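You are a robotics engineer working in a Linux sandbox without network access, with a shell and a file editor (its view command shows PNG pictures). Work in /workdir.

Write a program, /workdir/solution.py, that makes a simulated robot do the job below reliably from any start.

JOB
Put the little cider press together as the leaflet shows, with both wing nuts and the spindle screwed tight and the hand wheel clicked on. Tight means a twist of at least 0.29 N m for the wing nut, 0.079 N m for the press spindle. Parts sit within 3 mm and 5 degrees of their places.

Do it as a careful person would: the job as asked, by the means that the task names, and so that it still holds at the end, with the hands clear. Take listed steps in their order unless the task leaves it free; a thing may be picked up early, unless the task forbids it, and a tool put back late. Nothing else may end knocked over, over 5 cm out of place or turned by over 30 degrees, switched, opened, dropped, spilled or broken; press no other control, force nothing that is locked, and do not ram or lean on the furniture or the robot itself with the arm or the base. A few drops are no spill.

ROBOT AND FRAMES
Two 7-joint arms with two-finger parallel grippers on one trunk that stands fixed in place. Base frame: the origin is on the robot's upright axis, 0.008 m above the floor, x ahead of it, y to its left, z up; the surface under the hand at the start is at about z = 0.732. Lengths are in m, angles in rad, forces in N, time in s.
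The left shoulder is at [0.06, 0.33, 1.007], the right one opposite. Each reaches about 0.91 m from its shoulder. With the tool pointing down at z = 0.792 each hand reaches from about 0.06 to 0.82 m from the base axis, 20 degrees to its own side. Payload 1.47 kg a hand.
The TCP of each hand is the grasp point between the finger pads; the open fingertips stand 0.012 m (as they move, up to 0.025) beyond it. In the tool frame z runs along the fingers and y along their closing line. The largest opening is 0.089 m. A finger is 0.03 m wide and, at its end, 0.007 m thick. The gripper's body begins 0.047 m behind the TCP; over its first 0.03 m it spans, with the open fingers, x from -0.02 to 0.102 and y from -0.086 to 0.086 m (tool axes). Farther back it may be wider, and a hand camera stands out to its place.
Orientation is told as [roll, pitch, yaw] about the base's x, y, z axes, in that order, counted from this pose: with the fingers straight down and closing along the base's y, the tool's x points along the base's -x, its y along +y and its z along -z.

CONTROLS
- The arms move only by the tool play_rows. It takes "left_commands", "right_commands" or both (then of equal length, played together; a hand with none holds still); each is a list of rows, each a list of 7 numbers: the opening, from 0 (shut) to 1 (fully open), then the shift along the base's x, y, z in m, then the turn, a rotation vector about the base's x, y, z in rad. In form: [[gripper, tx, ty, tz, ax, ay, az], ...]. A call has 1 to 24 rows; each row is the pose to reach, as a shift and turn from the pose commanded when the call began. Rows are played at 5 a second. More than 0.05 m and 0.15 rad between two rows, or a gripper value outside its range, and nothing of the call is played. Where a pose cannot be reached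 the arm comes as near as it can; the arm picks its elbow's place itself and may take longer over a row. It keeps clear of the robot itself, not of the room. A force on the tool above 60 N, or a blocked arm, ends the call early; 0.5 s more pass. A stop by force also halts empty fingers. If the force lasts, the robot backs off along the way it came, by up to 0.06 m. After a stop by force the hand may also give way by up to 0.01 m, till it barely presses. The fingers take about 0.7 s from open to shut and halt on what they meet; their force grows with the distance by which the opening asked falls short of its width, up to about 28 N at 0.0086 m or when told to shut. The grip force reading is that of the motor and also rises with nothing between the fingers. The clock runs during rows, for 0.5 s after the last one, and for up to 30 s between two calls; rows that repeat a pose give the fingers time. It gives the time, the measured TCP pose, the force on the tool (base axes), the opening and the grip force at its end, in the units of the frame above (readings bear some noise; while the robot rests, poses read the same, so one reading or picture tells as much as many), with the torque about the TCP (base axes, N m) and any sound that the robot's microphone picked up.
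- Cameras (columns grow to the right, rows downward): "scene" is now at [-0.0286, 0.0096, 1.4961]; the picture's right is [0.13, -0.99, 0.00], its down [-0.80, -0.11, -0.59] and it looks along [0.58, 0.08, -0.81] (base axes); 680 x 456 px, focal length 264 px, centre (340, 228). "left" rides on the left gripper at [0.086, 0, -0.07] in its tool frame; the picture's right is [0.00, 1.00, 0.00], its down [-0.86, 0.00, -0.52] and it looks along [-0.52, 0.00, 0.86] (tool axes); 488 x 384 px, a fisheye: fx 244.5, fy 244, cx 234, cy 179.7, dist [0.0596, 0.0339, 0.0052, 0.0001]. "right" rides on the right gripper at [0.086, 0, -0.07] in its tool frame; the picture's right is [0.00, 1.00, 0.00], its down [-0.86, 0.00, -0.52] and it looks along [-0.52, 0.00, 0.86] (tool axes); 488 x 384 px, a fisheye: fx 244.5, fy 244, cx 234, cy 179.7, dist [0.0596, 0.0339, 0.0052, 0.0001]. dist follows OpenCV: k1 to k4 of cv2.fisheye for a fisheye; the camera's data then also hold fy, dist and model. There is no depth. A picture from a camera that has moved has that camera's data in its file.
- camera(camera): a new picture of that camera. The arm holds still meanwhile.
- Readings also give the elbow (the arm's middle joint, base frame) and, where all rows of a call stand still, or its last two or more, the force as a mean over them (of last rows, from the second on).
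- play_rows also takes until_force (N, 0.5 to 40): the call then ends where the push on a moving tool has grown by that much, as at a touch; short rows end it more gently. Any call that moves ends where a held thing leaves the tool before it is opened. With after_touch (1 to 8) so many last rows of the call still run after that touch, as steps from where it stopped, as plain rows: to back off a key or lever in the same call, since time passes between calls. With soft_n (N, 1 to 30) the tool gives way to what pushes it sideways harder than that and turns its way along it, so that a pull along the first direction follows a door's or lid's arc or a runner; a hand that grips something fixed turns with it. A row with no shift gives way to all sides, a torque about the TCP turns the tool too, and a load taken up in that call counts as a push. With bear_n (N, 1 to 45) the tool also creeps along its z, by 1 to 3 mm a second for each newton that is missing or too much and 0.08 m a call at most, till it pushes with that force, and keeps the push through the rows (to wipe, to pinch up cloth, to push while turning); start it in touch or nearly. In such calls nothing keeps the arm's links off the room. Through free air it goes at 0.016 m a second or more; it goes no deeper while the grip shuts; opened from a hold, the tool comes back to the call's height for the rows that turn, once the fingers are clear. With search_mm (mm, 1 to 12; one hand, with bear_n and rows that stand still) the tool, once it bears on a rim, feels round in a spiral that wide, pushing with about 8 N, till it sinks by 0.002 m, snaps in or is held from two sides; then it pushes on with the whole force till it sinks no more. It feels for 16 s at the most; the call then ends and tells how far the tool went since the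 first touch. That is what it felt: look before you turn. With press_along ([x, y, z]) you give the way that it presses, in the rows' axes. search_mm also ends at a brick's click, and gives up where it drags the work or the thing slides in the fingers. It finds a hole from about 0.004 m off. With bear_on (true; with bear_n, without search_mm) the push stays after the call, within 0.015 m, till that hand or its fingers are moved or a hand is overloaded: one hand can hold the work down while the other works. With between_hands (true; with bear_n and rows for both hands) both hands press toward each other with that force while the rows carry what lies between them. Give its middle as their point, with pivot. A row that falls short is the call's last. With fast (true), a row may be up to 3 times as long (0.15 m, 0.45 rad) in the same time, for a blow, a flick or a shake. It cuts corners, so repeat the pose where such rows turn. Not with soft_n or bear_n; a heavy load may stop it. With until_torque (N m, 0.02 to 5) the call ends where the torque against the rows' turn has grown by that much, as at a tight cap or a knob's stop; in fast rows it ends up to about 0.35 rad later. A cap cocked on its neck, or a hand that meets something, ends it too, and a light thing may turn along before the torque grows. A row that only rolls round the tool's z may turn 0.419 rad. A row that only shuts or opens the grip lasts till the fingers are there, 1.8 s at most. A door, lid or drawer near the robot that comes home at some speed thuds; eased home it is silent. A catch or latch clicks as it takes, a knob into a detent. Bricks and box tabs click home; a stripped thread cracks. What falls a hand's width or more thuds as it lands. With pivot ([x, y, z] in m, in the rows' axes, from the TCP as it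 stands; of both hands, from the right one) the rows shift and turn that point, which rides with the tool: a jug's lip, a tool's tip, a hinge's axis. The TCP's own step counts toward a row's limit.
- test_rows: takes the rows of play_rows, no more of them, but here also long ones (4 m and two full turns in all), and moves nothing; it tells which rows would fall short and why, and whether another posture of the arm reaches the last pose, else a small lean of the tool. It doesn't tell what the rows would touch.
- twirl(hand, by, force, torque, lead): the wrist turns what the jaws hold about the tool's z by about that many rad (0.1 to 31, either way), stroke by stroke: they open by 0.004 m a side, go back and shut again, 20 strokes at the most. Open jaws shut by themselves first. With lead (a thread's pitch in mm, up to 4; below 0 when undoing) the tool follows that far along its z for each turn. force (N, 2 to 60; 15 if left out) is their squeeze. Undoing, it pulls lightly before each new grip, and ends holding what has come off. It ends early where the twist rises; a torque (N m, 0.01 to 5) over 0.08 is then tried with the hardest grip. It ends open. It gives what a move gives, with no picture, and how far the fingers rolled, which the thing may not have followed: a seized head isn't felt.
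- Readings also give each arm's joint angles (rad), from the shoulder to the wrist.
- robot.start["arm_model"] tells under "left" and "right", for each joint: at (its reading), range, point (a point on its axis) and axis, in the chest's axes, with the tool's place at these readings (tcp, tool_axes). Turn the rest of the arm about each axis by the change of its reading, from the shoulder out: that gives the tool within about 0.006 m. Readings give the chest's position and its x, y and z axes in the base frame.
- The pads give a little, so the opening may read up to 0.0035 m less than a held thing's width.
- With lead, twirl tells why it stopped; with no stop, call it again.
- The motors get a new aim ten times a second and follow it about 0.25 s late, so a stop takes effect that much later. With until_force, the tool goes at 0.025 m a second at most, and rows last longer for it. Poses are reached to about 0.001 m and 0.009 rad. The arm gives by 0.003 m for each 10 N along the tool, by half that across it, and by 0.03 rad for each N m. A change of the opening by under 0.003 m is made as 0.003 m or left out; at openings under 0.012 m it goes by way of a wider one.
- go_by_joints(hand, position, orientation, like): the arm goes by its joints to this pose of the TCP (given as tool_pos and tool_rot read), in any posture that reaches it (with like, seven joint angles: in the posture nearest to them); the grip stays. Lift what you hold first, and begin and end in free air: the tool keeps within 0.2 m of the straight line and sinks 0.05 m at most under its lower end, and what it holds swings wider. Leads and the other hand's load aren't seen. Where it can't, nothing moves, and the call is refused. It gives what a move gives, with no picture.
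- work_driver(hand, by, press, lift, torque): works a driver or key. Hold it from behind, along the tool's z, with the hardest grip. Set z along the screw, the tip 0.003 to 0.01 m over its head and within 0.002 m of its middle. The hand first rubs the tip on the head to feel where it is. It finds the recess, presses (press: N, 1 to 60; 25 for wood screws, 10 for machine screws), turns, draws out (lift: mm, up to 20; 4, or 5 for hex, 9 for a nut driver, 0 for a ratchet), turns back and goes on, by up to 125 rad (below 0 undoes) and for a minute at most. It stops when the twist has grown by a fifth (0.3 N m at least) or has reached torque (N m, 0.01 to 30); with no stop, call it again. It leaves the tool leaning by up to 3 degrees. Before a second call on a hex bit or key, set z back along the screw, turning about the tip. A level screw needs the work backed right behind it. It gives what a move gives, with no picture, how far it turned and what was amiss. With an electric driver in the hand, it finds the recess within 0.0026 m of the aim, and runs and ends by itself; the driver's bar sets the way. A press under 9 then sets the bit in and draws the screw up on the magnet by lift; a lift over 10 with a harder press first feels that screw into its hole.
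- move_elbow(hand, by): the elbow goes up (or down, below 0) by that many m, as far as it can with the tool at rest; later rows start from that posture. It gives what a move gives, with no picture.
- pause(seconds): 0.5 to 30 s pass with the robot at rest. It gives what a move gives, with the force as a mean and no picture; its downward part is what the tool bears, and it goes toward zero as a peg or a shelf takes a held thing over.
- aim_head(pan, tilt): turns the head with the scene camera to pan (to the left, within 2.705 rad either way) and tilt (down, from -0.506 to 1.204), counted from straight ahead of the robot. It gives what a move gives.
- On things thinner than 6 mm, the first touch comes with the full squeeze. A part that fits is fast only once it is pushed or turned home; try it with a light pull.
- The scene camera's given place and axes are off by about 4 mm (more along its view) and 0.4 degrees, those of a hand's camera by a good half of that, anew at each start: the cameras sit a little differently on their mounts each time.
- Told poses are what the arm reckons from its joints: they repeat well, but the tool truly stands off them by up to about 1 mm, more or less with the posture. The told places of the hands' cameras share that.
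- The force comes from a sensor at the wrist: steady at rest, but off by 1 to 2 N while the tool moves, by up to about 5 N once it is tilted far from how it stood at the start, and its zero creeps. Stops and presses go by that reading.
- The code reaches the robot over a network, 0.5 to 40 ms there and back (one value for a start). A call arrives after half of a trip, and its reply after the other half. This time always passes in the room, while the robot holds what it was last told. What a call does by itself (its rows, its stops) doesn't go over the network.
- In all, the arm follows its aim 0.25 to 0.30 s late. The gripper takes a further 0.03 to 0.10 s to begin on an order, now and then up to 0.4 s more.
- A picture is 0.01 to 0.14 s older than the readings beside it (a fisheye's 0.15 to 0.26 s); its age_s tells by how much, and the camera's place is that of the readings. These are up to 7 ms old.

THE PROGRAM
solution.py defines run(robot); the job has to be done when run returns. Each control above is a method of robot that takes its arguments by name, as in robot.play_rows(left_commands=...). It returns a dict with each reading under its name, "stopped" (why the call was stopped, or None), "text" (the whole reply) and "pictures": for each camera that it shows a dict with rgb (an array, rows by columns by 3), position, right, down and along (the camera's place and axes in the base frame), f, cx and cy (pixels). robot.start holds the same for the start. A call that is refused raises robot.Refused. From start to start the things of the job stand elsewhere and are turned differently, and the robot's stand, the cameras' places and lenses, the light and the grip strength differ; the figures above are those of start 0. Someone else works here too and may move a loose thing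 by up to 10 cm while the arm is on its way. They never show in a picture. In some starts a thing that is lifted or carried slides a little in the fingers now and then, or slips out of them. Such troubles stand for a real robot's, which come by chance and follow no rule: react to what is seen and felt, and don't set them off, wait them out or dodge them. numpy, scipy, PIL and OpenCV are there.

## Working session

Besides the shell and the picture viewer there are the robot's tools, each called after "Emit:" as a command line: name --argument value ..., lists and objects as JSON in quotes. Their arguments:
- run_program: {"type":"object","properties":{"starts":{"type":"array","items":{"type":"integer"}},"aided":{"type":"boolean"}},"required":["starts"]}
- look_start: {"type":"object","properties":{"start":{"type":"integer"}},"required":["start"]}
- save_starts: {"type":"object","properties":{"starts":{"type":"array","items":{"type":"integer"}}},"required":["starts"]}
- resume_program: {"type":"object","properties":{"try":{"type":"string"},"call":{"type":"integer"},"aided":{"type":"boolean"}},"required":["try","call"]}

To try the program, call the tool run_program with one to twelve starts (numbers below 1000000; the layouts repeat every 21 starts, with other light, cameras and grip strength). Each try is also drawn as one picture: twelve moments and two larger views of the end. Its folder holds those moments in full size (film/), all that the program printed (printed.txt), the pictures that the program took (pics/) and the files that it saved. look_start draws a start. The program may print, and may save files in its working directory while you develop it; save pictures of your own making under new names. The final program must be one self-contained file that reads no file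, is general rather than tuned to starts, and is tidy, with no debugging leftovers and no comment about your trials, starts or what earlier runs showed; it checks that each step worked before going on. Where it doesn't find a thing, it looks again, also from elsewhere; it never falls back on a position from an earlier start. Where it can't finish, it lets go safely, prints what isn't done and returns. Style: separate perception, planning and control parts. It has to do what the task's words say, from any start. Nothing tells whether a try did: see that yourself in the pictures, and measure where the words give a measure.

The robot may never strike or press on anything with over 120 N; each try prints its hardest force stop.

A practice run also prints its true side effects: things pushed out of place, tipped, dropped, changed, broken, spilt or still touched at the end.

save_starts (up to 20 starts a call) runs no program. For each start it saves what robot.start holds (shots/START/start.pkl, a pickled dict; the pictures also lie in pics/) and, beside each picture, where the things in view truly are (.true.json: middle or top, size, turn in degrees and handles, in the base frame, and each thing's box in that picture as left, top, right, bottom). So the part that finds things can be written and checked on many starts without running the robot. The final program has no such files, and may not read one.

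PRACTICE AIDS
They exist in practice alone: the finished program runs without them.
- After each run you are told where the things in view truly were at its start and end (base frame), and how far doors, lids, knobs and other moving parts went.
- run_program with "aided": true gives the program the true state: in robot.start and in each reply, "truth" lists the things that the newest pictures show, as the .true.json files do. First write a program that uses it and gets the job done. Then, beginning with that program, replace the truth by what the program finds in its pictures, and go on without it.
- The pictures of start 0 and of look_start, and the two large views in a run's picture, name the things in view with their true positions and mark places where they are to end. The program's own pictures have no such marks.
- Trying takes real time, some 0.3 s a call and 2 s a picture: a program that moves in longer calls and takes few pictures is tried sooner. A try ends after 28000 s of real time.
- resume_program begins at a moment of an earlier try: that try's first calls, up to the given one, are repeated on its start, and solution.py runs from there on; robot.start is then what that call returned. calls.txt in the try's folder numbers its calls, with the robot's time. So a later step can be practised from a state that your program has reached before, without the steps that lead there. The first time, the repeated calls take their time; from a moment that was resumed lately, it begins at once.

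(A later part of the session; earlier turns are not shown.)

View /workdir/tmp/a.png

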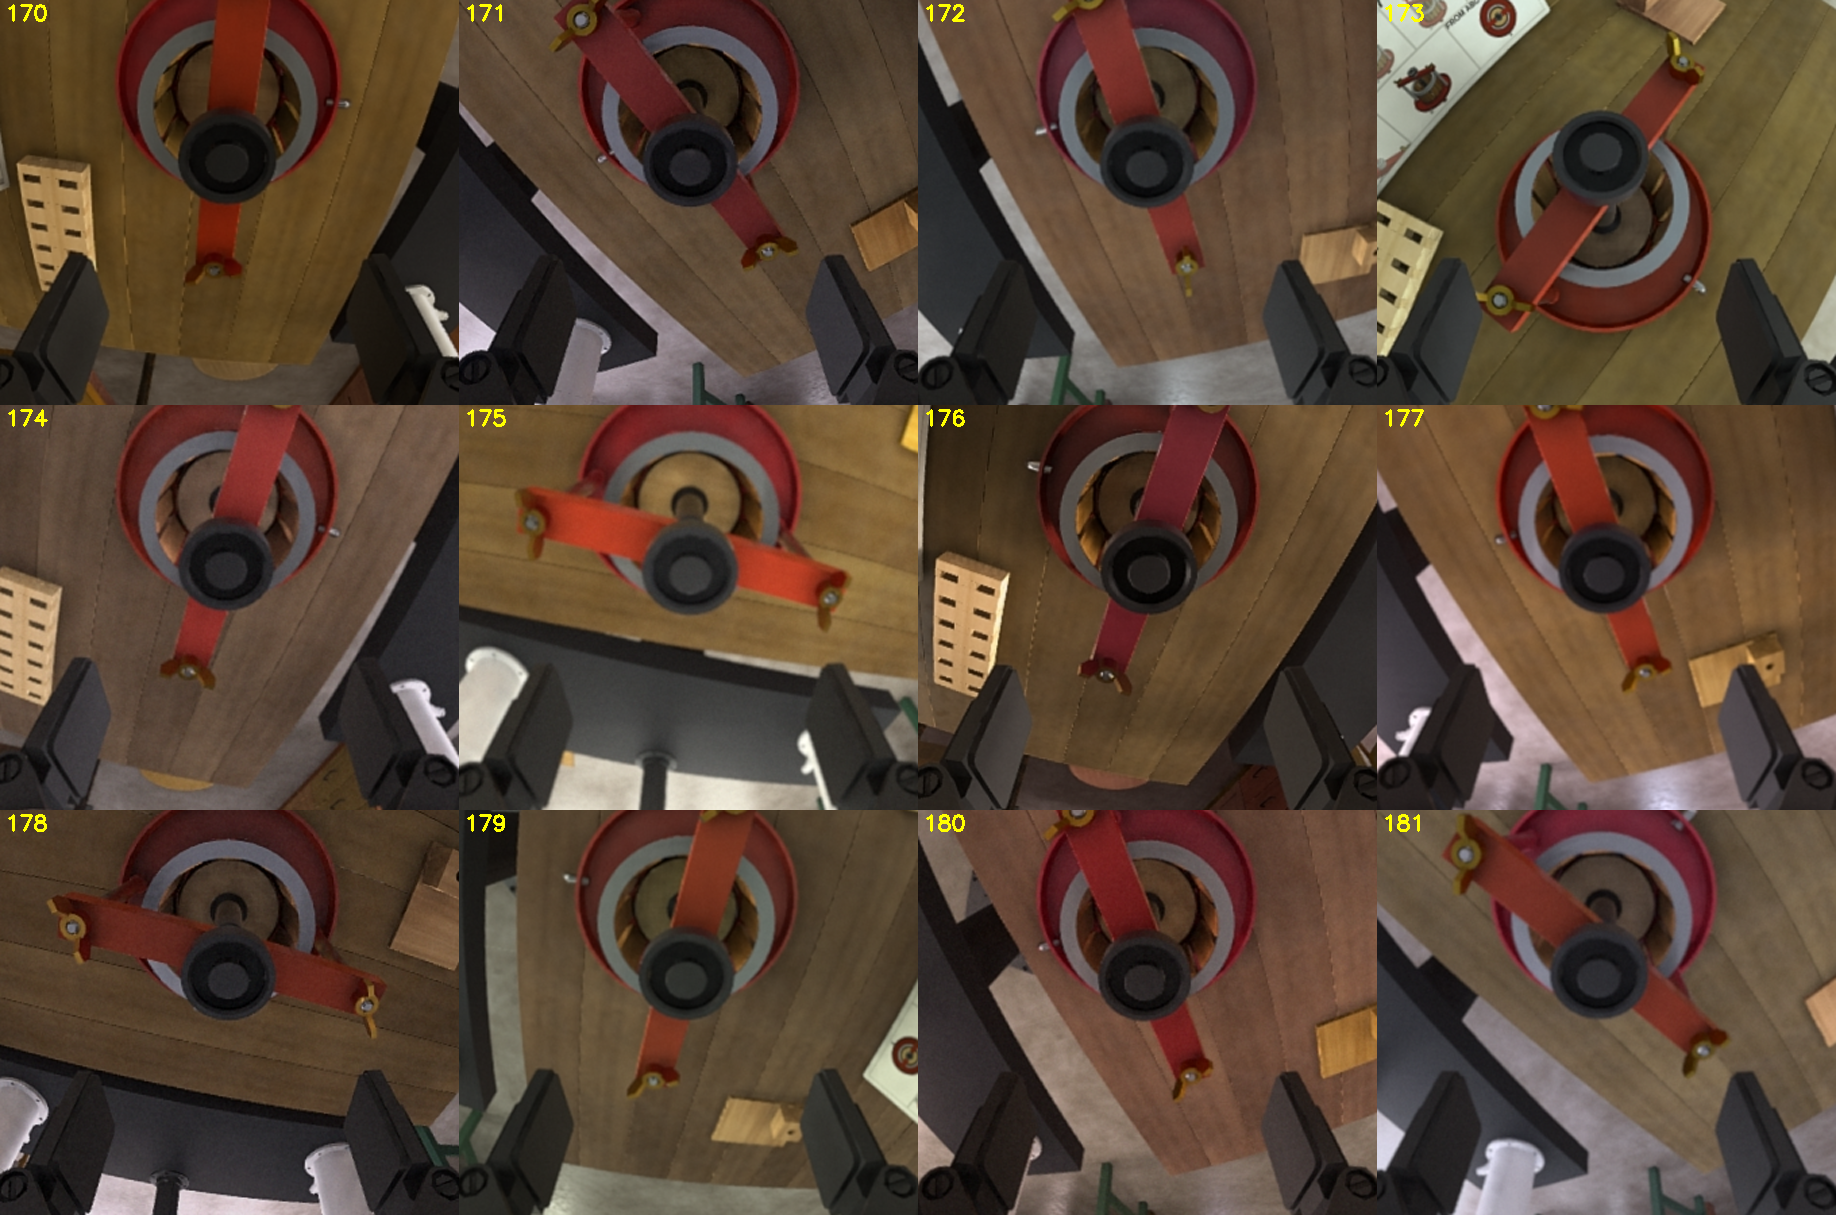

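Emit:
run_program --starts '[182,183,184,185,186,187,188,189,190,191,192,193]'

```text
start 182: the program ran to its end; ended at 1923 s after 944 calls; force stops 0; side effects: none; picture: runs/051_start182/film.png
truly, at the start (base frame, m): press pan middle [0.64, 0.038, 0.839], turned -82.0 degrees; oak stave middle [0.633, 0.447, 0.793], turned -68.0 degrees; oak stave middle [0.685, 0.468, 0.793], turned -68.0 degrees; oak stave middle [0.649, 0.408, 0.793], turned -68.0 degrees; oak stave middle [0.701, 0.429, 0.793], turned -68.0 degrees; oak stave middle [0.665, 0.369, 0.793], turned -68.0 degrees; oak stave middle [0.717, 0.39, 0.793], turned -68.0 degrees; oak stave middle [0.681, 0.33, 0.793], turned -68.0 degrees; oak stave middle [0.732, 0.351, 0.793], turned -68.0 degrees; oak stave middle [0.696, 0.292, 0.793], turned -68.0 degrees; oak stave middle [0.748, 0.312, 0.793], turned -68.0 degrees; oak stave middle [0.712, 0.253, 0.793], turned -68.0 degrees; oak stave middle [0.764, 0.274, 0.793], turned -68.0 degrees; drain plate middle [0.361, 0.414, 0.743], turned 94.0 degrees; basket hoop middle [0.493, 0.27, 0.744], turned 105.0 degrees; press ram middle [0.781, -0.159, 0.792], turned -4.0 degrees
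truly, at the end (base frame, m): press pan middle [0.506, 0.02, 0.839], turned -84.0 degrees; oak stave middle [0.494, 0.082, 0.813], turned -69.0 degrees; oak stave middle [0.559, 0.072, 0.813], turned -129.0 degrees; oak stave middle [0.528, 0.086, 0.813], turned -99.0 degrees; oak stave middle [0.476, -0.03, 0.813], turned -129.0 degrees; oak stave middle [0.508, -0.044, 0.813], turned -98.0 degrees; oak stave middle [0.452, 0.03, 0.813], turned -9.0 degrees; oak stave middle [0.542, -0.04, 0.813], turned -68.0 degrees; oak stave middle [0.579, 0.045, 0.813], turned 21.0 degrees; oak stave middle [0.466, 0.062, 0.813], turned -39.0 degrees; oak stave middle [0.456, -0.003, 0.813], turned -159.0 degrees; oak stave middle [0.569, -0.02, 0.813], turned -39.0 degrees; oak stave middle [0.583, 0.011, 0.813], turned -10.0 degrees; drain plate middle [0.518, 0.02, 0.773], turned 100.0 degrees; basket hoop middle [0.518, 0.021, 0.856], turned 97.0 degrees; press ram middle [0.517, 0.022, 0.828], turned -29.0 degrees
Trouble: the nut has turned in the fingers.
The cider press is put together.

start 183: the program ran to its end; ended at 1790 s after 855 calls; force stops 0; side effects: none; picture: runs/051_start183/film.png
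truly, at the start (base frame, m): press pan middle [0.593, -0.01, 0.845], turned -92.0 degrees; oak stave middle [0.689, 0.394, 0.799], turned -88.0 degrees; oak stave middle [0.745, 0.396, 0.799], turned -88.0 degrees; oak stave middle [0.691, 0.352, 0.799], turned -88.0 degrees; oak stave middle [0.747, 0.354, 0.799], turned -88.0 degrees; oak stave middle [0.693, 0.31, 0.799], turned -88.0 degrees; oak stave middle [0.749, 0.312, 0.799], turned -88.0 degrees; oak stave middle [0.694, 0.268, 0.799], turned -88.0 degrees; oak stave middle [0.75, 0.27, 0.799], turned -88.0 degrees; oak stave middle [0.696, 0.226, 0.799], turned -88.0 degrees; oak stave middle [0.752, 0.228, 0.799], turned -88.0 degrees; oak stave middle [0.697, 0.184, 0.799], turned -88.0 degrees; oak stave middle [0.753, 0.186, 0.799], turned -88.0 degrees; drain plate middle [0.471, 0.425, 0.749], turned 73.0 degrees; basket hoop middle [0.546, 0.224, 0.749], turned -92.0 degrees; press ram middle [0.659, -0.215, 0.798], turned -96.0 degrees
truly, at the end (base frame, m): press pan middle [0.502, -0.014, 0.845], turned -93.0 degrees; oak stave middle [0.534, 0.048, 0.819], turned -107.0 degrees; oak stave middle [0.559, -0.063, 0.819], turned -47.0 degrees; oak stave middle [0.5, 0.05, 0.819], turned -77.0 degrees; oak stave middle [0.466, -0.059, 0.819], turned -138.0 degrees; oak stave middle [0.494, -0.077, 0.819], turned -108.0 degrees; oak stave middle [0.451, 0.005, 0.819], turned 162.0 degrees; oak stave middle [0.528, -0.078, 0.819], turned -78.0 degrees; oak stave middle [0.578, 0.0, 0.819], turned -168.0 degrees; oak stave middle [0.469, 0.034, 0.819], turned 132.0 degrees; oak stave middle [0.449, -0.028, 0.819], turned -168.0 degrees; oak stave middle [0.563, 0.03, 0.819], turned -138.0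 degrees; oak stave middle [0.577, -0.034, 0.819], turned 163.0 degrees; drain plate middle [0.514, -0.014, 0.779], turned 71.0 degrees; basket hoop middle [0.514, -0.015, 0.861], turned -79.0 degrees; press ram middle [0.513, -0.014, 0.834], turned -98.0 degrees
The cider press is put together.

start 184: the program ran to its end; ended at 2749 s after 1363 calls; force stops 0; side effects: none; picture: runs/051_start184/film.png
truly, at the start (base frame, m): press pan middle [0.568, 0.155, 0.848], turned -88.0 degrees; oak stave middle [0.663, 0.545, 0.802], turned -81.0 degrees; oak stave middle [0.718, 0.553, 0.802], turned -81.0 degrees; oak stave middle [0.669, 0.503, 0.802], turned -81.0 degrees; oak stave middle [0.725, 0.512, 0.802], turned -81.0 degrees; oak stave middle [0.676, 0.462, 0.802], turned -81.0 degrees; oak stave middle [0.731, 0.471, 0.802], turned -81.0 degrees; oak stave middle [0.683, 0.42, 0.802], turned -81.0 degrees; oak stave middle [0.738, 0.429, 0.802], turned -81.0 degrees; oak stave middle [0.689, 0.379, 0.802], turned -81.0 degrees; oak stave middle [0.745, 0.388, 0.802], turned -81.0 degrees; oak stave middle [0.696, 0.337, 0.802], turned -81.0 degrees; oak stave middle [0.751, 0.346, 0.802], turned -81.0 degrees; drain plate middle [0.539, 0.604, 0.752], turned -154.0 degrees; basket hoop middle [0.471, 0.426, 0.752], turned 101.0 degrees; press ram middle [0.625, -0.041, 0.801], turned -88.0 degrees
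truly, at the end (base frame, m): press pan middle [0.442, 0.085, 0.848], turned -90.0 degrees; oak stave middle [0.501, 0.131, 0.822], turned -135.0 degrees; oak stave middle [0.517, 0.067, 0.822], turned -16.0 degrees; oak stave middle [0.47, 0.021, 0.822], turned -75.0 degrees; oak stave middle [0.518, 0.101, 0.822], turned -166.0 degrees; oak stave middle [0.471, 0.148, 0.822], turned -105.0 degrees; oak stave middle [0.501, 0.038, 0.822], turned -46.0 degrees; oak stave middle [0.437, 0.149, 0.822], turned -75.0 degrees; oak stave middle [0.408, 0.038, 0.822], turned -135.0 degrees; oak stave middle [0.436, 0.021, 0.822], turned -106.0 degrees; oak stave middle [0.391, 0.102, 0.822], turned 165.0 degrees; oak stave middle [0.408, 0.132, 0.822], turned -46.0 degrees; oak stave middle [0.39, 0.068, 0.822], turned -166.0 degrees; basket hoop middle [0.455, 0.085, 0.864], turned 116.0 degrees; press ram middle [0.453, 0.085, 0.837], turned -88.0 degrees; press crossbar middle [0.453, 0.086, 0.931], turned 90.0 degrees
Trouble: the plate is not where it was.
Trouble: the spindle is not where it was.
Trouble: the spindle is not where it was.
Trouble: the spindle is not where it was.
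Trouble: the spindle is not where it was.
Trouble: the spindle is not where it was.
Trouble: the spindle is not where it was.
Trouble: the spindle is not where it was.
Trouble: the spindle is not where it was.
Trouble: the spindle is not where it was.
Trouble: the spindle is not where it was.
Trouble: the spindle is not where it was.
Trouble: the spindle is not where it was.
Trouble: the spindle is not where it was.
Trouble: the spindle is not where it was.
Trouble: the spindle is not where it was.
Not done: screwing the spindle tight; mounting the wheel; clicking the wheel on.

start 185: the program ran to its end; ended at 1961 s after 959 calls; force stops 0; side effects: none; picture: runs/051_start185/film.png
truly, at the start (base frame, m): press pan middle [0.626, 0.012, 0.853], turned -90.0 degrees; oak stave middle [0.709, 0.439, 0.807], turned -93.0 degrees; oak stave middle [0.765, 0.435, 0.807], turned -93.0 degrees; oak stave middle [0.707, 0.397, 0.807], turned -93.0 degrees; oak stave middle [0.763, 0.393, 0.807], turned -93.0 degrees; oak stave middle [0.704, 0.355, 0.807], turned -93.0 degrees; oak stave middle [0.76, 0.351, 0.807], turned -93.0 degrees; oak stave middle [0.702, 0.313, 0.807], turned -93.0 degrees; oak stave middle [0.758, 0.31, 0.807], turned -93.0 degrees; oak stave middle [0.699, 0.271, 0.807], turned -93.0 degrees; oak stave middle [0.755, 0.268, 0.807], turned -93.0 degrees; oak stave middle [0.697, 0.229, 0.807], turned -93.0 degrees; oak stave middle [0.753, 0.226, 0.807], turned -93.0 degrees; drain plate middle [0.508, 0.428, 0.757], turned 150.0 degrees; basket hoop middle [0.532, 0.246, 0.758], turned -93.0 degrees; press ram middle [0.616, -0.191, 0.806], turned 95.0 degrees
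truly, at the end (base frame, m): press pan middle [0.495, 0.017, 0.853], turned -89.0 degrees; oak stave middle [0.553, 0.064, 0.827], turned -134.0 degrees; oak stave middle [0.57, 0.001, 0.827], turned -14.0 degrees; oak stave middle [0.458, 0.063, 0.827], turned 136.0 degrees; oak stave middle [0.442, 0.0, 0.827], turned -164.0 degrees; oak stave middle [0.49, -0.047, 0.827], turned -104.0 degrees; oak stave middle [0.442, 0.034, 0.827], turned -14.0 degrees; oak stave middle [0.489, 0.081, 0.827], turned -74.0 degrees; oak stave middle [0.46, -0.029, 0.827], turned -134.0 degrees; oak stave middle [0.523, 0.081, 0.827], turned -105.0 degrees; oak stave middle [0.553, -0.029, 0.827], turned 136.0 degrees; oak stave middle [0.524, -0.047, 0.827], turned 106.0 degrees; oak stave middle [0.57, 0.035, 0.827], turned 15.0 degrees; basket hoop middle [0.506, 0.017, 0.87], turned -108.0 degrees; press ram middle [0.506, 0.017, 0.842], turned 95.0 degrees; press crossbar middle [0.506, 0.017, 0.936], turned -89.0 degrees
The cider press is put together.

start 186: the program ran to its end; ended at 2635 s after 1259 calls; force stops 0; side effects: none; picture: runs/051_start186/film.png
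truly, at the start (base frame, m): press pan middle [0.621, 0.151, 0.844], turned -81.0 degrees; oak stave middle [0.635, 0.586, 0.798], turned -77.0 degrees; oak stave middle [0.69, 0.599, 0.798], turned -77.0 degrees; oak stave middle [0.645, 0.545, 0.798], turned -77.0 degrees; oak stave middle [0.699, 0.558, 0.798], turned -77.0 degrees; oak stave middle [0.654, 0.504, 0.798], turned -77.0 degrees; oak stave middle [0.709, 0.517, 0.798], turned -77.0 degrees; oak stave middle [0.663, 0.463, 0.798], turned -77.0 degrees; oak stave middle [0.718, 0.476, 0.798], turned -77.0 degrees; oak stave middle [0.673, 0.422, 0.798], turned -77.0 degrees; oak stave middle [0.727, 0.435, 0.798], turned -77.0 degrees; oak stave middle [0.682, 0.381, 0.798], turned -77.0 degrees; oak stave middle [0.737, 0.394, 0.798], turned -77.0 degrees; drain plate middle [0.437, 0.594, 0.748], turned 107.0 degrees; basket hoop middle [0.527, 0.407, 0.748], turned -70.0 degrees; press ram middle [0.777, -0.037, 0.797], turned -71.0 degrees
truly, at the end (base frame, m): press pan middle [0.438, 0.086, 0.844], turned -79.0 degrees; oak stave middle [0.486, 0.143, 0.818], turned -124.0 degrees; oak stave middle [0.515, 0.084, 0.818], turned -5.0 degrees; oak stave middle [0.477, 0.029, 0.818], turned -64.0 degrees; oak stave middle [0.508, 0.117, 0.818], turned 26.0 degrees; oak stave middle [0.454, 0.154, 0.818], turned -94.0 degrees; oak stave middle [0.503, 0.052, 0.818], turned -34.0 degrees; oak stave middle [0.421, 0.148, 0.818], turned -64.0 degrees; oak stave middle [0.412, 0.034, 0.818], turned -124.0 degrees; oak stave middle [0.443, 0.023, 0.818], turned -94.0 degrees; oak stave middle [0.384, 0.094, 0.818], turned -4.0 degrees; oak stave middle [0.394, 0.126, 0.818], turned 146.0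 degrees; oak stave middle [0.39, 0.06, 0.818], turned -154.0 degrees; basket hoop middle [0.448, 0.089, 0.86], turned -75.0 degrees; press ram middle [0.447, 0.089, 0.833], turned -33.0 degrees; press crossbar middle [0.449, 0.089, 0.927], turned -80.0 degrees
Trouble: the ram is not where it was.
Trouble: the nut has slipped out of the fingers.
Trouble: the fingers met something on their way to the nut.
The cider press is put together.

start 187: the program ran to its end; ended at 1822 s after 911 calls; force stops 0; side effects: none; picture: runs/051_start187/film.png
truly, at the start (base frame, m): press pan middle [0.611, 0.021, 0.845], turned -90.0 degrees; oak stave middle [0.712, 0.437, 0.799], turned -95.0 degrees; oak stave middle [0.768, 0.432, 0.799], turned -95.0 degrees; oak stave middle [0.709, 0.396, 0.799], turned -95.0 degrees; oak stave middle [0.764, 0.39, 0.799], turned -95.0 degrees; oak stave middle [0.705, 0.354, 0.799], turned -95.0 degrees; oak stave middle [0.76, 0.349, 0.799], turned -95.0 degrees; oak stave middle [0.701, 0.312, 0.799], turned -95.0 degrees; oak stave middle [0.756, 0.307, 0.799], turned -95.0 degrees; oak stave middle [0.697, 0.27, 0.799], turned -95.0 degrees; oak stave middle [0.753, 0.265, 0.799], turned -95.0 degrees; oak stave middle [0.693, 0.228, 0.799], turned -95.0 degrees; oak stave middle [0.749, 0.223, 0.799], turned -95.0 degrees; drain plate middle [0.463, 0.441, 0.749], turned -169.0 degrees; basket hoop middle [0.478, 0.25, 0.75], turned -86.0 degrees; press ram middle [0.604, -0.195, 0.798], turned -94.0 degrees
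truly, at the end (base frame, m): press pan middle [0.506, 0.018, 0.845], turned -91.0 degrees; oak stave middle [0.565, 0.064, 0.819], turned -136.0 degrees; oak stave middle [0.581, 0.0, 0.819], turned 164.0 degrees; oak stave middle [0.472, 0.065, 0.819], turned 134.0 degrees; oak stave middle [0.454, 0.003, 0.819], turned -166.0 degrees; oak stave middle [0.533, -0.045, 0.819], turned 104.0 degrees; oak stave middle [0.581, 0.034, 0.819], turned 14.0 degrees; oak stave middle [0.5, -0.045, 0.819], turned -106.0 degrees; oak stave middle [0.454, 0.036, 0.819], turned -16.0 degrees; oak stave middle [0.502, 0.082, 0.819], turned -76.0 degrees; oak stave middle [0.47, -0.028, 0.819], turned -136.0 degrees; oak stave middle [0.536, 0.082, 0.819], turned -106.0 degrees; oak stave middle [0.563, -0.029, 0.819], turned 134.0 degrees; drain plate middle [0.517, 0.018, 0.779], turned 145.0 degrees; basket hoop middle [0.517, 0.019, 0.862], turned -72.0 degrees; press ram middle [0.517, 0.018, 0.834], turned -95.0 degrees
The cider press is put together.

start 188: the program ran to its end; ended at 1820 s after 880 calls; force stops 0; side effects: none; picture: runs/051_start188/film.png
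truly, at the start (base frame, m): press pan middle [0.605, 0.03, 0.839], turned -92.0 degrees; oak stave middle [0.689, 0.452, 0.793], turned -91.0 degrees; oak stave middle [0.745, 0.451, 0.793], turned -91.0 degrees; oak stave middle [0.689, 0.41, 0.793], turned -91.0 degrees; oak stave middle [0.745, 0.409, 0.793], turned -91.0 degrees; oak stave middle [0.688, 0.368, 0.793], turned -91.0 degrees; oak stave middle [0.744, 0.367, 0.793], turned -91.0 degrees; oak stave middle [0.688, 0.326, 0.793], turned -91.0 degrees; oak stave middle [0.744, 0.325, 0.793], turned -91.0 degrees; oak stave middle [0.687, 0.284, 0.793], turned -91.0 degrees; oak stave middle [0.743, 0.283, 0.793], turned -91.0 degrees; oak stave middle [0.686, 0.242, 0.793], turned -91.0 degrees; oak stave middle [0.742, 0.241, 0.793], turned -91.0 degrees; drain plate middle [0.529, 0.518, 0.743], turned 40.0 degrees; basket hoop middle [0.524, 0.273, 0.743], turned -81.0 degrees; press ram middle [0.629, -0.184, 0.792], turned -76.0 degrees
truly, at the end (base frame, m): press pan middle [0.501, 0.011, 0.839], turned -90.0 degrees; oak stave middle [0.56, 0.058, 0.813], turned -135.0 degrees; oak stave middle [0.576, -0.006, 0.813], turned -15.0 degrees; oak stave middle [0.466, 0.058, 0.813], turned 135.0 degrees; oak stave middle [0.449, -0.005, 0.813], turned -165.0 degrees; oak stave middle [0.496, -0.052, 0.813], turned -105.0 degrees; oak stave middle [0.449, 0.028, 0.813], turned -15.0 degrees; oak stave middle [0.495, 0.075, 0.813], turned -75.0 degrees; oak stave middle [0.466, -0.036, 0.813], turned -135.0 degrees; oak stave middle [0.53, 0.074, 0.813], turned -105.0 degrees; oak stave middle [0.559, -0.035, 0.813], turned -45.0 degrees; oak stave middle [0.53, -0.053, 0.813], turned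 -75.0 degrees; oak stave middle [0.577, 0.028, 0.813], turned -165.0 degrees; drain plate middle [0.512, 0.012, 0.773], turned 40.0 degrees; basket hoop middle [0.513, 0.011, 0.855], turned -66.0 degrees; press ram middle [0.512, 0.012, 0.828], turned -77.0 degrees
The cider press is put together.

start 189: the program ran to its end; ended at 2311 s after 1103 calls; force stops 0; side effects: none; picture: runs/051_start189/film.png
truly, at the start (base frame, m): press pan middle [0.57, 0.1, 0.838], turned -85.0 degrees; oak stave middle [0.651, 0.557, 0.792], turned -95.0 degrees; oak stave middle [0.707, 0.552, 0.792], turned -95.0 degrees; oak stave middle [0.647, 0.515, 0.792], turned -95.0 degrees; oak stave middle [0.703, 0.51, 0.792], turned -95.0 degrees; oak stave middle [0.644, 0.473, 0.792], turned -95.0 degrees; oak stave middle [0.699, 0.468, 0.792], turned -95.0 degrees; oak stave middle [0.64, 0.432, 0.792], turned -95.0 degrees; oak stave middle [0.696, 0.426, 0.792], turned -95.0 degrees; oak stave middle [0.636, 0.39, 0.792], turned -95.0 degrees; oak stave middle [0.692, 0.385, 0.792], turned -95.0 degrees; oak stave middle [0.632, 0.348, 0.792], turned -95.0 degrees; oak stave middle [0.688, 0.343, 0.792], turned -95.0 degrees; drain plate middle [0.441, 0.566, 0.742], turned 25.0 degrees; basket hoop middle [0.328, 0.343, 0.742], turned 34.0 degrees; press ram middle [0.634, -0.101, 0.791], turned -87.0 degrees
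truly, at the end (base frame, m): press pan middle [0.511, 0.064, 0.838], turned -85.0 degrees; oak stave middle [0.48, 0.014, 0.812], turned -130.0 degrees; oak stave middle [0.588, 0.052, 0.812], turned -10.0 degrees; oak stave middle [0.472, 0.107, 0.812], turned -40.0 degrees; oak stave middle [0.46, 0.042, 0.812], turned -160.0 degrees; oak stave middle [0.545, 0.002, 0.812], turned -70.0 degrees; oak stave middle [0.584, 0.086, 0.812], turned -160.0 degrees; oak stave middle [0.51, 0.0, 0.812], turned -100.0 degrees; oak stave middle [0.457, 0.076, 0.812], turned -10.0 degrees; oak stave middle [0.535, 0.13, 0.812], turned -100.0 degrees; oak stave middle [0.573, 0.022, 0.812], turned -40.0 degrees; oak stave middle [0.501, 0.127, 0.812], turned -70.0 degrees; oak stave middle [0.566, 0.115, 0.812], turned -130.0 degrees; basket hoop middle [0.522, 0.064, 0.854], turned 24.0 degrees; press ram middle [0.522, 0.064, 0.827], turned -82.0 degrees; press crossbar middle [0.523, 0.064, 0.921], turned 95.0 degrees
Trouble: the stave has slipped out of the fingers.
Trouble: the stave has slipped out of the fingers.
The cider press is put together.

start 190: the program ran to its end; ended at 1750 s after 851 calls; force stops 0; side effects: none; picture: runs/051_start190/film.png
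truly, at the start (base frame, m): press pan middle [0.608, 0.007, 0.842], turned -87.0 degrees; oak stave middle [0.661, 0.412, 0.796], turned -82.0 degrees; oak stave middle [0.716, 0.42, 0.796], turned -82.0 degrees; oak stave middle [0.667, 0.371, 0.796], turned -82.0 degrees; oak stave middle [0.722, 0.379, 0.796], turned -82.0 degrees; oak stave middle [0.673, 0.329, 0.796], turned -82.0 degrees; oak stave middle [0.728, 0.337, 0.796], turned -82.0 degrees; oak stave middle [0.679, 0.288, 0.796], turned -82.0 degrees; oak stave middle [0.734, 0.296, 0.796], turned -82.0 degrees; oak stave middle [0.685, 0.246, 0.796], turned -82.0 degrees; oak stave middle [0.74, 0.254, 0.796], turned -82.0 degrees; oak stave middle [0.691, 0.204, 0.796], turned -82.0 degrees; oak stave middle [0.746, 0.212, 0.796], turned -82.0 degrees; drain plate middle [0.493, 0.432, 0.746], turned 124.0 degrees; basket hoop middle [0.541, 0.261, 0.746], turned -85.0 degrees; press ram middle [0.635, -0.191, 0.795], turned -93.0 degrees
truly, at the end (base frame, m): press pan middle [0.495, 0.016, 0.842], turned -88.0 degrees; oak stave middle [0.487, 0.079, 0.816], turned -73.0 degrees; oak stave middle [0.462, -0.032, 0.816], turned -133.0 degrees; oak stave middle [0.521, 0.081, 0.816], turned -103.0 degrees; oak stave middle [0.555, -0.028, 0.816], turned -43.0 degrees; oak stave middle [0.493, -0.048, 0.816], turned -103.0 degrees; oak stave middle [0.442, 0.031, 0.816], turned -13.0 degrees; oak stave middle [0.527, -0.046, 0.816], turned -73.0 degrees; oak stave middle [0.57, 0.036, 0.816], turned 17.0 degrees; oak stave middle [0.458, 0.061, 0.816], turned -43.0 degrees; oak stave middle [0.444, -0.004, 0.816], turned -162.0 degrees; oak stave middle [0.552, 0.065, 0.816], turned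 -133.0 degrees; oak stave middle [0.571, 0.002, 0.816], turned -13.0 degrees; drain plate middle [0.507, 0.016, 0.776], turned 126.0 degrees; basket hoop middle [0.507, 0.017, 0.858], turned -98.0 degrees; press ram middle [0.506, 0.016, 0.831], turned -91.0 degrees
The cider press is put together.

start 191: the program ran to its end; ended at 2081 s after 988 calls; force stops 0; side effects: none; picture: runs/051_start191/film.png
truly, at the start (base frame, m): press pan middle [0.628, 0.007, 0.848], turned -83.0 degrees; oak stave middle [0.672, 0.403, 0.802], turned -85.0 degrees; oak stave middle [0.727, 0.407, 0.802], turned -85.0 degrees; oak stave middle [0.675, 0.361, 0.802], turned -85.0 degrees; oak stave middle [0.731, 0.365, 0.802], turned -85.0 degrees; oak stave middle [0.679, 0.319, 0.802], turned -85.0 degrees; oak stave middle [0.734, 0.324, 0.802], turned -85.0 degrees; oak stave middle [0.682, 0.277, 0.802], turned -85.0 degrees; oak stave middle [0.738, 0.282, 0.802], turned -85.0 degrees; oak stave middle [0.685, 0.235, 0.802], turned -85.0 degrees; oak stave middle [0.741, 0.24, 0.802], turned -85.0 degrees; oak stave middle [0.689, 0.193, 0.802], turned -85.0 degrees; oak stave middle [0.745, 0.198, 0.802], turned -85.0 degrees; drain plate middle [0.456, 0.429, 0.752], turned 179.0 degrees; basket hoop middle [0.502, 0.236, 0.752], turned 83.0 degrees; press ram middle [0.674, -0.19, 0.801], turned -177.0 degrees
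truly, at the end (base frame, m): press pan middle [0.493, 0.017, 0.848], turned -80.0 degrees; oak stave middle [0.511, 0.085, 0.822], turned -95.0 degrees; oak stave middle [0.559, -0.019, 0.822], turned -35.0 degrees; oak stave middle [0.477, 0.079, 0.822], turned -65.0 degrees; oak stave middle [0.466, -0.035, 0.822], turned -125.0 degrees; oak stave middle [0.499, -0.048, 0.822], turned -95.0 degrees; oak stave middle [0.439, 0.024, 0.822], turned -5.0 degrees; oak stave middle [0.533, -0.042, 0.822], turned -65.0 degrees; oak stave middle [0.565, 0.046, 0.822], turned -155.0 degrees; oak stave middle [0.451, 0.056, 0.822], turned 145.0 degrees; oak stave middle [0.444, -0.009, 0.822], turned -155.0 degrees; oak stave middle [0.543, 0.073, 0.822], turned -125.0 degrees; oak stave middle [0.571, 0.012, 0.822], turned -5.0 degrees; basket hoop middle [0.505, 0.019, 0.864], turned 77.0 degrees; press ram middle [0.504, 0.019, 0.837], turned -167.0 degrees; press crossbar middle [0.504, 0.019, 0.931], turned -80.0 degrees
The cider press is put together.

start 192: the program ran to its end; ended at 1808 s after 849 calls; force stops 0; side effects: none; picture: runs/051_start192/film.png
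truly, at the start (base frame, m): press pan middle [0.632, -0.021, 0.851], turned -85.0 degrees; oak stave middle [0.661, 0.362, 0.805], turned -83.0 degrees; oak stave middle [0.716, 0.369, 0.805], turned -83.0 degrees; oak stave middle [0.666, 0.32, 0.805], turned -83.0 degrees; oak stave middle [0.721, 0.327, 0.805], turned -83.0 degrees; oak stave middle [0.671, 0.278, 0.805], turned -83.0 degrees; oak stave middle [0.727, 0.286, 0.805], turned -83.0 degrees; oak stave middle [0.676, 0.237, 0.805], turned -83.0 degrees; oak stave middle [0.732, 0.244, 0.805], turned -83.0 degrees; oak stave middle [0.682, 0.195, 0.805], turned -83.0 degrees; oak stave middle [0.737, 0.202, 0.805], turned -83.0 degrees; oak stave middle [0.687, 0.153, 0.805], turned -83.0 degrees; oak stave middle [0.743, 0.161, 0.805], turned -83.0 degrees; drain plate middle [0.501, 0.4, 0.755], turned 27.0 degrees; basket hoop middle [0.536, 0.203, 0.755], turned -90.0 degrees; press ram middle [0.728, -0.227, 0.804], turned -91.0 degrees
truly, at the end (base frame, m): press pan middle [0.514, -0.006, 0.851], turned -83.0 degrees; oak stave middle [0.501, 0.057, 0.825], turned -68.0 degrees; oak stave middle [0.485, -0.056, 0.825], turned -128.0 degrees; oak stave middle [0.535, 0.06, 0.825], turned -98.0 degrees; oak stave middle [0.577, -0.045, 0.825], turned -38.0 degrees; oak stave middle [0.517, -0.07, 0.825], turned -98.0 degrees; oak stave middle [0.46, 0.005, 0.825], turned -8.0 degrees; oak stave middle [0.55, -0.066, 0.825], turned -69.0 degrees; oak stave middle [0.587, 0.019, 0.825], turned -158.0 degrees; oak stave middle [0.474, 0.037, 0.825], turned 142.0 degrees; oak stave middle [0.464, -0.029, 0.825], turned -158.0 degrees; oak stave middle [0.567, 0.047, 0.825], turned -128.0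 degrees; oak stave middle [0.591, -0.015, 0.825], turned -8.0 degrees; drain plate middle [0.526, -0.005, 0.785], turned 34.0 degrees; basket hoop middle [0.526, -0.004, 0.867], turned -69.0 degrees; press ram middle [0.526, -0.004, 0.84], turned -84.0 degrees
The cider press is put together.

start 193: the program ran to its end; ended at 2103 s after 1037 calls; force stops 0; side effects: none; picture: runs/051_start193/film.png
truly, at the start (base frame, m): press pan middle [0.639, 0.069, 0.849], turned -90.0 degrees; oak stave middle [0.63, 0.466, 0.803], turned -70.0 degrees; oak stave middle [0.683, 0.485, 0.803], turned -70.0 degrees; oak stave middle [0.645, 0.426, 0.803], turned -70.0 degrees; oak stave middle [0.697, 0.445, 0.803], turned -70.0 degrees; oak stave middle [0.659, 0.387, 0.803], turned -70.0 degrees; oak stave middle [0.711, 0.406, 0.803], turned -70.0 degrees; oak stave middle [0.673, 0.347, 0.803], turned -70.0 degrees; oak stave middle [0.726, 0.366, 0.803], turned -70.0 degrees; oak stave middle [0.687, 0.308, 0.803], turned -70.0 degrees; oak stave middle [0.74, 0.327, 0.803], turned -70.0 degrees; oak stave middle [0.701, 0.268, 0.803], turned -70.0 degrees; oak stave middle [0.754, 0.287, 0.803], turned -70.0 degrees; drain plate middle [0.403, 0.537, 0.753], turned -102.0 degrees; basket hoop middle [0.495, 0.36, 0.753], turned 105.0 degrees; press ram middle [0.622, -0.158, 0.802], turned -93.0 degrees
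truly, at the end (base frame, m): press pan middle [0.476, 0.049, 0.849], turned -89.0 degrees; oak stave middle [0.469, 0.113, 0.823], turned -74.0 degrees; oak stave middle [0.533, 0.096, 0.823], turned -134.0 degrees; oak stave middle [0.504, 0.113, 0.823], turned -104.0 degrees; oak stave middle [0.535, 0.003, 0.823], turned -44.0 degrees; oak stave middle [0.471, -0.015, 0.823], turned -104.0 degrees; oak stave middle [0.423, 0.065, 0.823], turned -14.0 degrees; oak stave middle [0.505, -0.014, 0.823], turned -74.0 degrees; oak stave middle [0.551, 0.067, 0.823], turned 16.0 degrees; oak stave middle [0.439, 0.095, 0.823], turned -44.0 degrees; oak stave middle [0.424, 0.031, 0.823], turned -164.0 degrees; oak stave middle [0.442, 0.002, 0.823], turned -134.0 degrees; oak stave middle [0.551, 0.033, 0.823], turned -14.0 degrees; basket hoop middle [0.487, 0.049, 0.865], turned 91.0 degrees; press ram middle [0.487, 0.048, 0.838], turned -92.0 degrees; press crossbar middle [0.487, 0.049, 0.932], turned -89.0 degrees
Trouble: the plate has slipped out of the fingers.
The cider press is put together.
```

```bash
cd /workdir && grep -n "#" solution.py | grep -v "# =====" | head -30; grep -n -i "start\b\|trial\|run [0-9]\|earlier\|debug\|todo" solution.py | head
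```

```text
45:# Geometry
309:# Models of the hand and of the parts
361:# The pan's origin is on the table under its middle, and its x runs through both posts.
584:# Perception
1124:# Planning
1852:# Control
2440:# The job
122:def difference(start, end):
123:    """The twist that nudges start onto end."""
124:    return np.concatenate([end[:3, 3] - start[:3, 3], rotation_vector(end[:3, :3] @ start[:3, :3].T)])
127:def level_change(start, end):
128:    """The level part of the motion from start to end, to be applied to what goes with it."""
129:    twist = difference(start, end) * (1, 1, 0, 0, 0, 1)
130:    return nudged(start, twist) @ inverse(start)
182:        return np.vstack([np.linspace(start, end, 2 + int(norm(end - start) / (2.5 * MM))) for start, end in edges])
199:    def line(self, start, end, radius=0.0, trim=0.8 * MM, count=None):
200:        start, end = np.asarray(start, float), np.asarray(end, float)
```

```bash
cd /workdir && cmp solution.py tmp/solution_050.py && echo same; ls runs/051_start184/pics | grep png | sort -n | tail -48 | tr '\n' ' '; echo; cat src/45_fit.py; grep -n "def fit_screw" -A22 src/50_search.py
```

```text
same
1257_right.png 1259_right.png 1261_right.png 1265_right.png 1271_left.png 1273_left.png 1275_left.png 1277_left.png 1288_right.png 1290_right.png 1292_right.png 1297_right.png 1303_left.png 1305_left.png 1307_left.png 1309_left.png 1317_right.png 1319_right.png 1321_right.png 1325_right.png 1331_left.png 1333_left.png 1335_left.png 1337_left.png 1345_right.png 1347_right.png 1349_right.png 1353_right.png 1359_left.png 1361_left.png 1364_left.png 1366_left.png 1377_right.png 1379_right.png 1381_right.png 1385_right.png 1391_left.png 1393_left.png 1395_left.png 1397_left.png 1408_right.png 1410_right.png 1412_right.png 1416_right.png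 1422_left.png 1424_left.png 1426_left.png 1428_left.png 
class Sighting:
    """The edges of one shape as they were found in one picture."""

    def __init__(self, view, shape, frame, camera, reach, own_hand=False):
        eye = carry(inverse(frame), camera[:3, 3])
        points = shape.seen_from(eye)
        looking = view.with_camera(camera)
        shown = ~shape.hides(points, eye) & looking.shows(carry(frame, points), behind_hand=own_hand)
        self.view, self.points = view, points[shown]
        self.pixels, self.across, self.weights = looking.edges_near(
            carry(frame, self.points), shape.tangents[shown] @ frame[:3, :3].T, reach)

    def misses(self, frame, camera):
        return np.sum((self.pixels - self.view.project(carry(frame, self.points), camera)) * self.across, 1)


def adjust(views, shapes, arrange, spread, reaches, own_hand=()):
    """Finds the unknowns that lay the shapes' edges onto those in the pictures.

    arrange(unknowns) gives a (shape pose, camera pose) for each view. The unknowns start at zero and
    are expected to stay within their spread. Returns them with the share of the edges that were
    confirmed and the number of edge points in sight.
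    """
    spread = np.asarray(spread, float)
    free = np.nonzero(spread > 0)[0]
    unknowns = np.zeros(len(spread))
    support, count = 0.0, 0
    for reach in reaches:
        sightings = [Sighting(view, shape, *places, reach, i in own_hand)
                     for i, (view, shape, places) in enumerate(zip(views, shapes, arrange(unknowns)))]

        def misses(values):
            return np.concatenate([seen.misses(*places) for seen, places in zip(sightings, arrange(values))])

        errors, weights = misses(unknowns), np.concatenate([seen.weights for seen in sightings])
        count = len(errors)
        if count < 8:
            return unknowns, 0.0, count
        slopes = np.stack([(errors - misses(unknowns + 1e-5 * np.eye(len(spread))[i])) / 1e-5 for i in free], 1)
        step, stiffness = np.zeros(len(free)), 1 / spread[free] ** 2
        for tolerance in np.array([3, 2, 1.4, 1, 1]) * max(0.45, reach / 5):
            trust = 0.5 * weights / (1 + ((errors - slopes @ step) / tolerance) ** 2)
            step = np.linalg.solve(slopes.T @ (slopes * trust[:, None]) + np.diag(stiffness),
                                   slopes.T @ (trust * errors) - stiffness * unknowns[free])
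        unknowns[free] += step
        support = float(np.mean(weights * np.exp(-((errors - slopes @ step) / 0.9) ** 2)))
    return unknowns, support, count


class Fit:
    """A pose found in pictures, with the share of the model's edges that the pictures confirm."""

    def __init__(self, frame, support, count):
        self.frame, self.support, self.count = frame, support, count
        self.score = support


def fit_pose(views, shape, guess, spread, reaches=(6, 4, 3, 2, 1.5), about=None):
    """Refines a pose; spread says how far it may shift along and turn about a frame's axes, by default its own."""
    about = guess if about is None else about
    local = inverse(about) @ guess

    def arrange(twist):
        frame = about @ nudged(SAME, twist) @ local
        return [(frame, view.frame) for view in views]

    if not views:
        return Fit(guess, 0.0, 0)
    twist, support, count = adjust(views, [shape] * len(views), arrange, spread, reaches)
    return Fit(rigid(arrange(twist)[0][0]), support, count)


def calibrate(views, pan=None):
    """Finds how a hand camera really sits, from pictures of the open fingers and, if given, of the pan."""
    def arrange(values):
        cameras = [view.frame @ nudged(SAME, values[:6]) for view in views]
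        places = [(view.tool, camera) for view, camera in zip(views, cameras)]
        if pan is not None:
            frame = nudged(pan, np.array([*values[6:9], 0, 0, values[9]]))
            places += [(moved(frame, slack), camera) for slack, camera in zip(values[10:].reshape(-1, 3), cameras)]
        return places

    spread, shapes = [3 * MM] * 3 + [0.004] * 3, [finger_outline(view.opening) for view in views]
    if pan is not None:
        spread += [6 * MM] * 3 + [0.03] + [0.35 * MM] * 3 * len(views)
        shapes += [PAN] * len(views)
    values, support, _ = adjust(views * 2, shapes, arrange, spread, (12, 9, 6, 4, 3, 2, 1.5), range(len(views)))
    return nudged(SAME, values[:6]), support


202:def fit_screw(views, shape, home):
203-    """Finds how a nut or the spindle stands over its home on the beam, however far it is screwed down."""
204-    return best_of(fit_seated(views, shape, raised(home, height) @ around, Shape())
205-                   for height in (0, 4 * MM, 8 * MM) for around in turns(16 if shape is NUT else 1, PI))
206-
207-
208-def is_seated(fit, home, seat):
209-    miss = fit.frame[:3, 3] - home[:3, 3]
210-    return (fit.support > 0.3 and norm(miss[:2]) < seat.aside and abs(miss[2]) < seat.high
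211-            and angle_between(fit.frame[:3, 2], Z) < seat.tilt)
212-
213-
214-def find_press(overview, shape, last):
215-    """Finds the pan again with what is mounted on it, taking it to have turned by less than a right angle."""
216-    guesses = [last]
217-    for _, spot in overview.spots(KINDS["pan"], last[2, 3])[:2]:
218-        swing = [wrap(heading((spot @ twin)[:3, 0]) - heading(last[:3, 0]), PI) for twin in KINDS["pan"].twins]
219-        guesses += [pose(spot[:3, 3], (last @ turn(Z, angle))[:3, :3]) for angle in swing]
220-    spread = [5 * MM, 5 * MM, 0.5 * MM, 0, 0, 0.05]
221-    return best_of(fit_pose(best_views(overview.views, guess[:3, 3]), shape, guess, spread) for guess in guesses)
222-
223-
```

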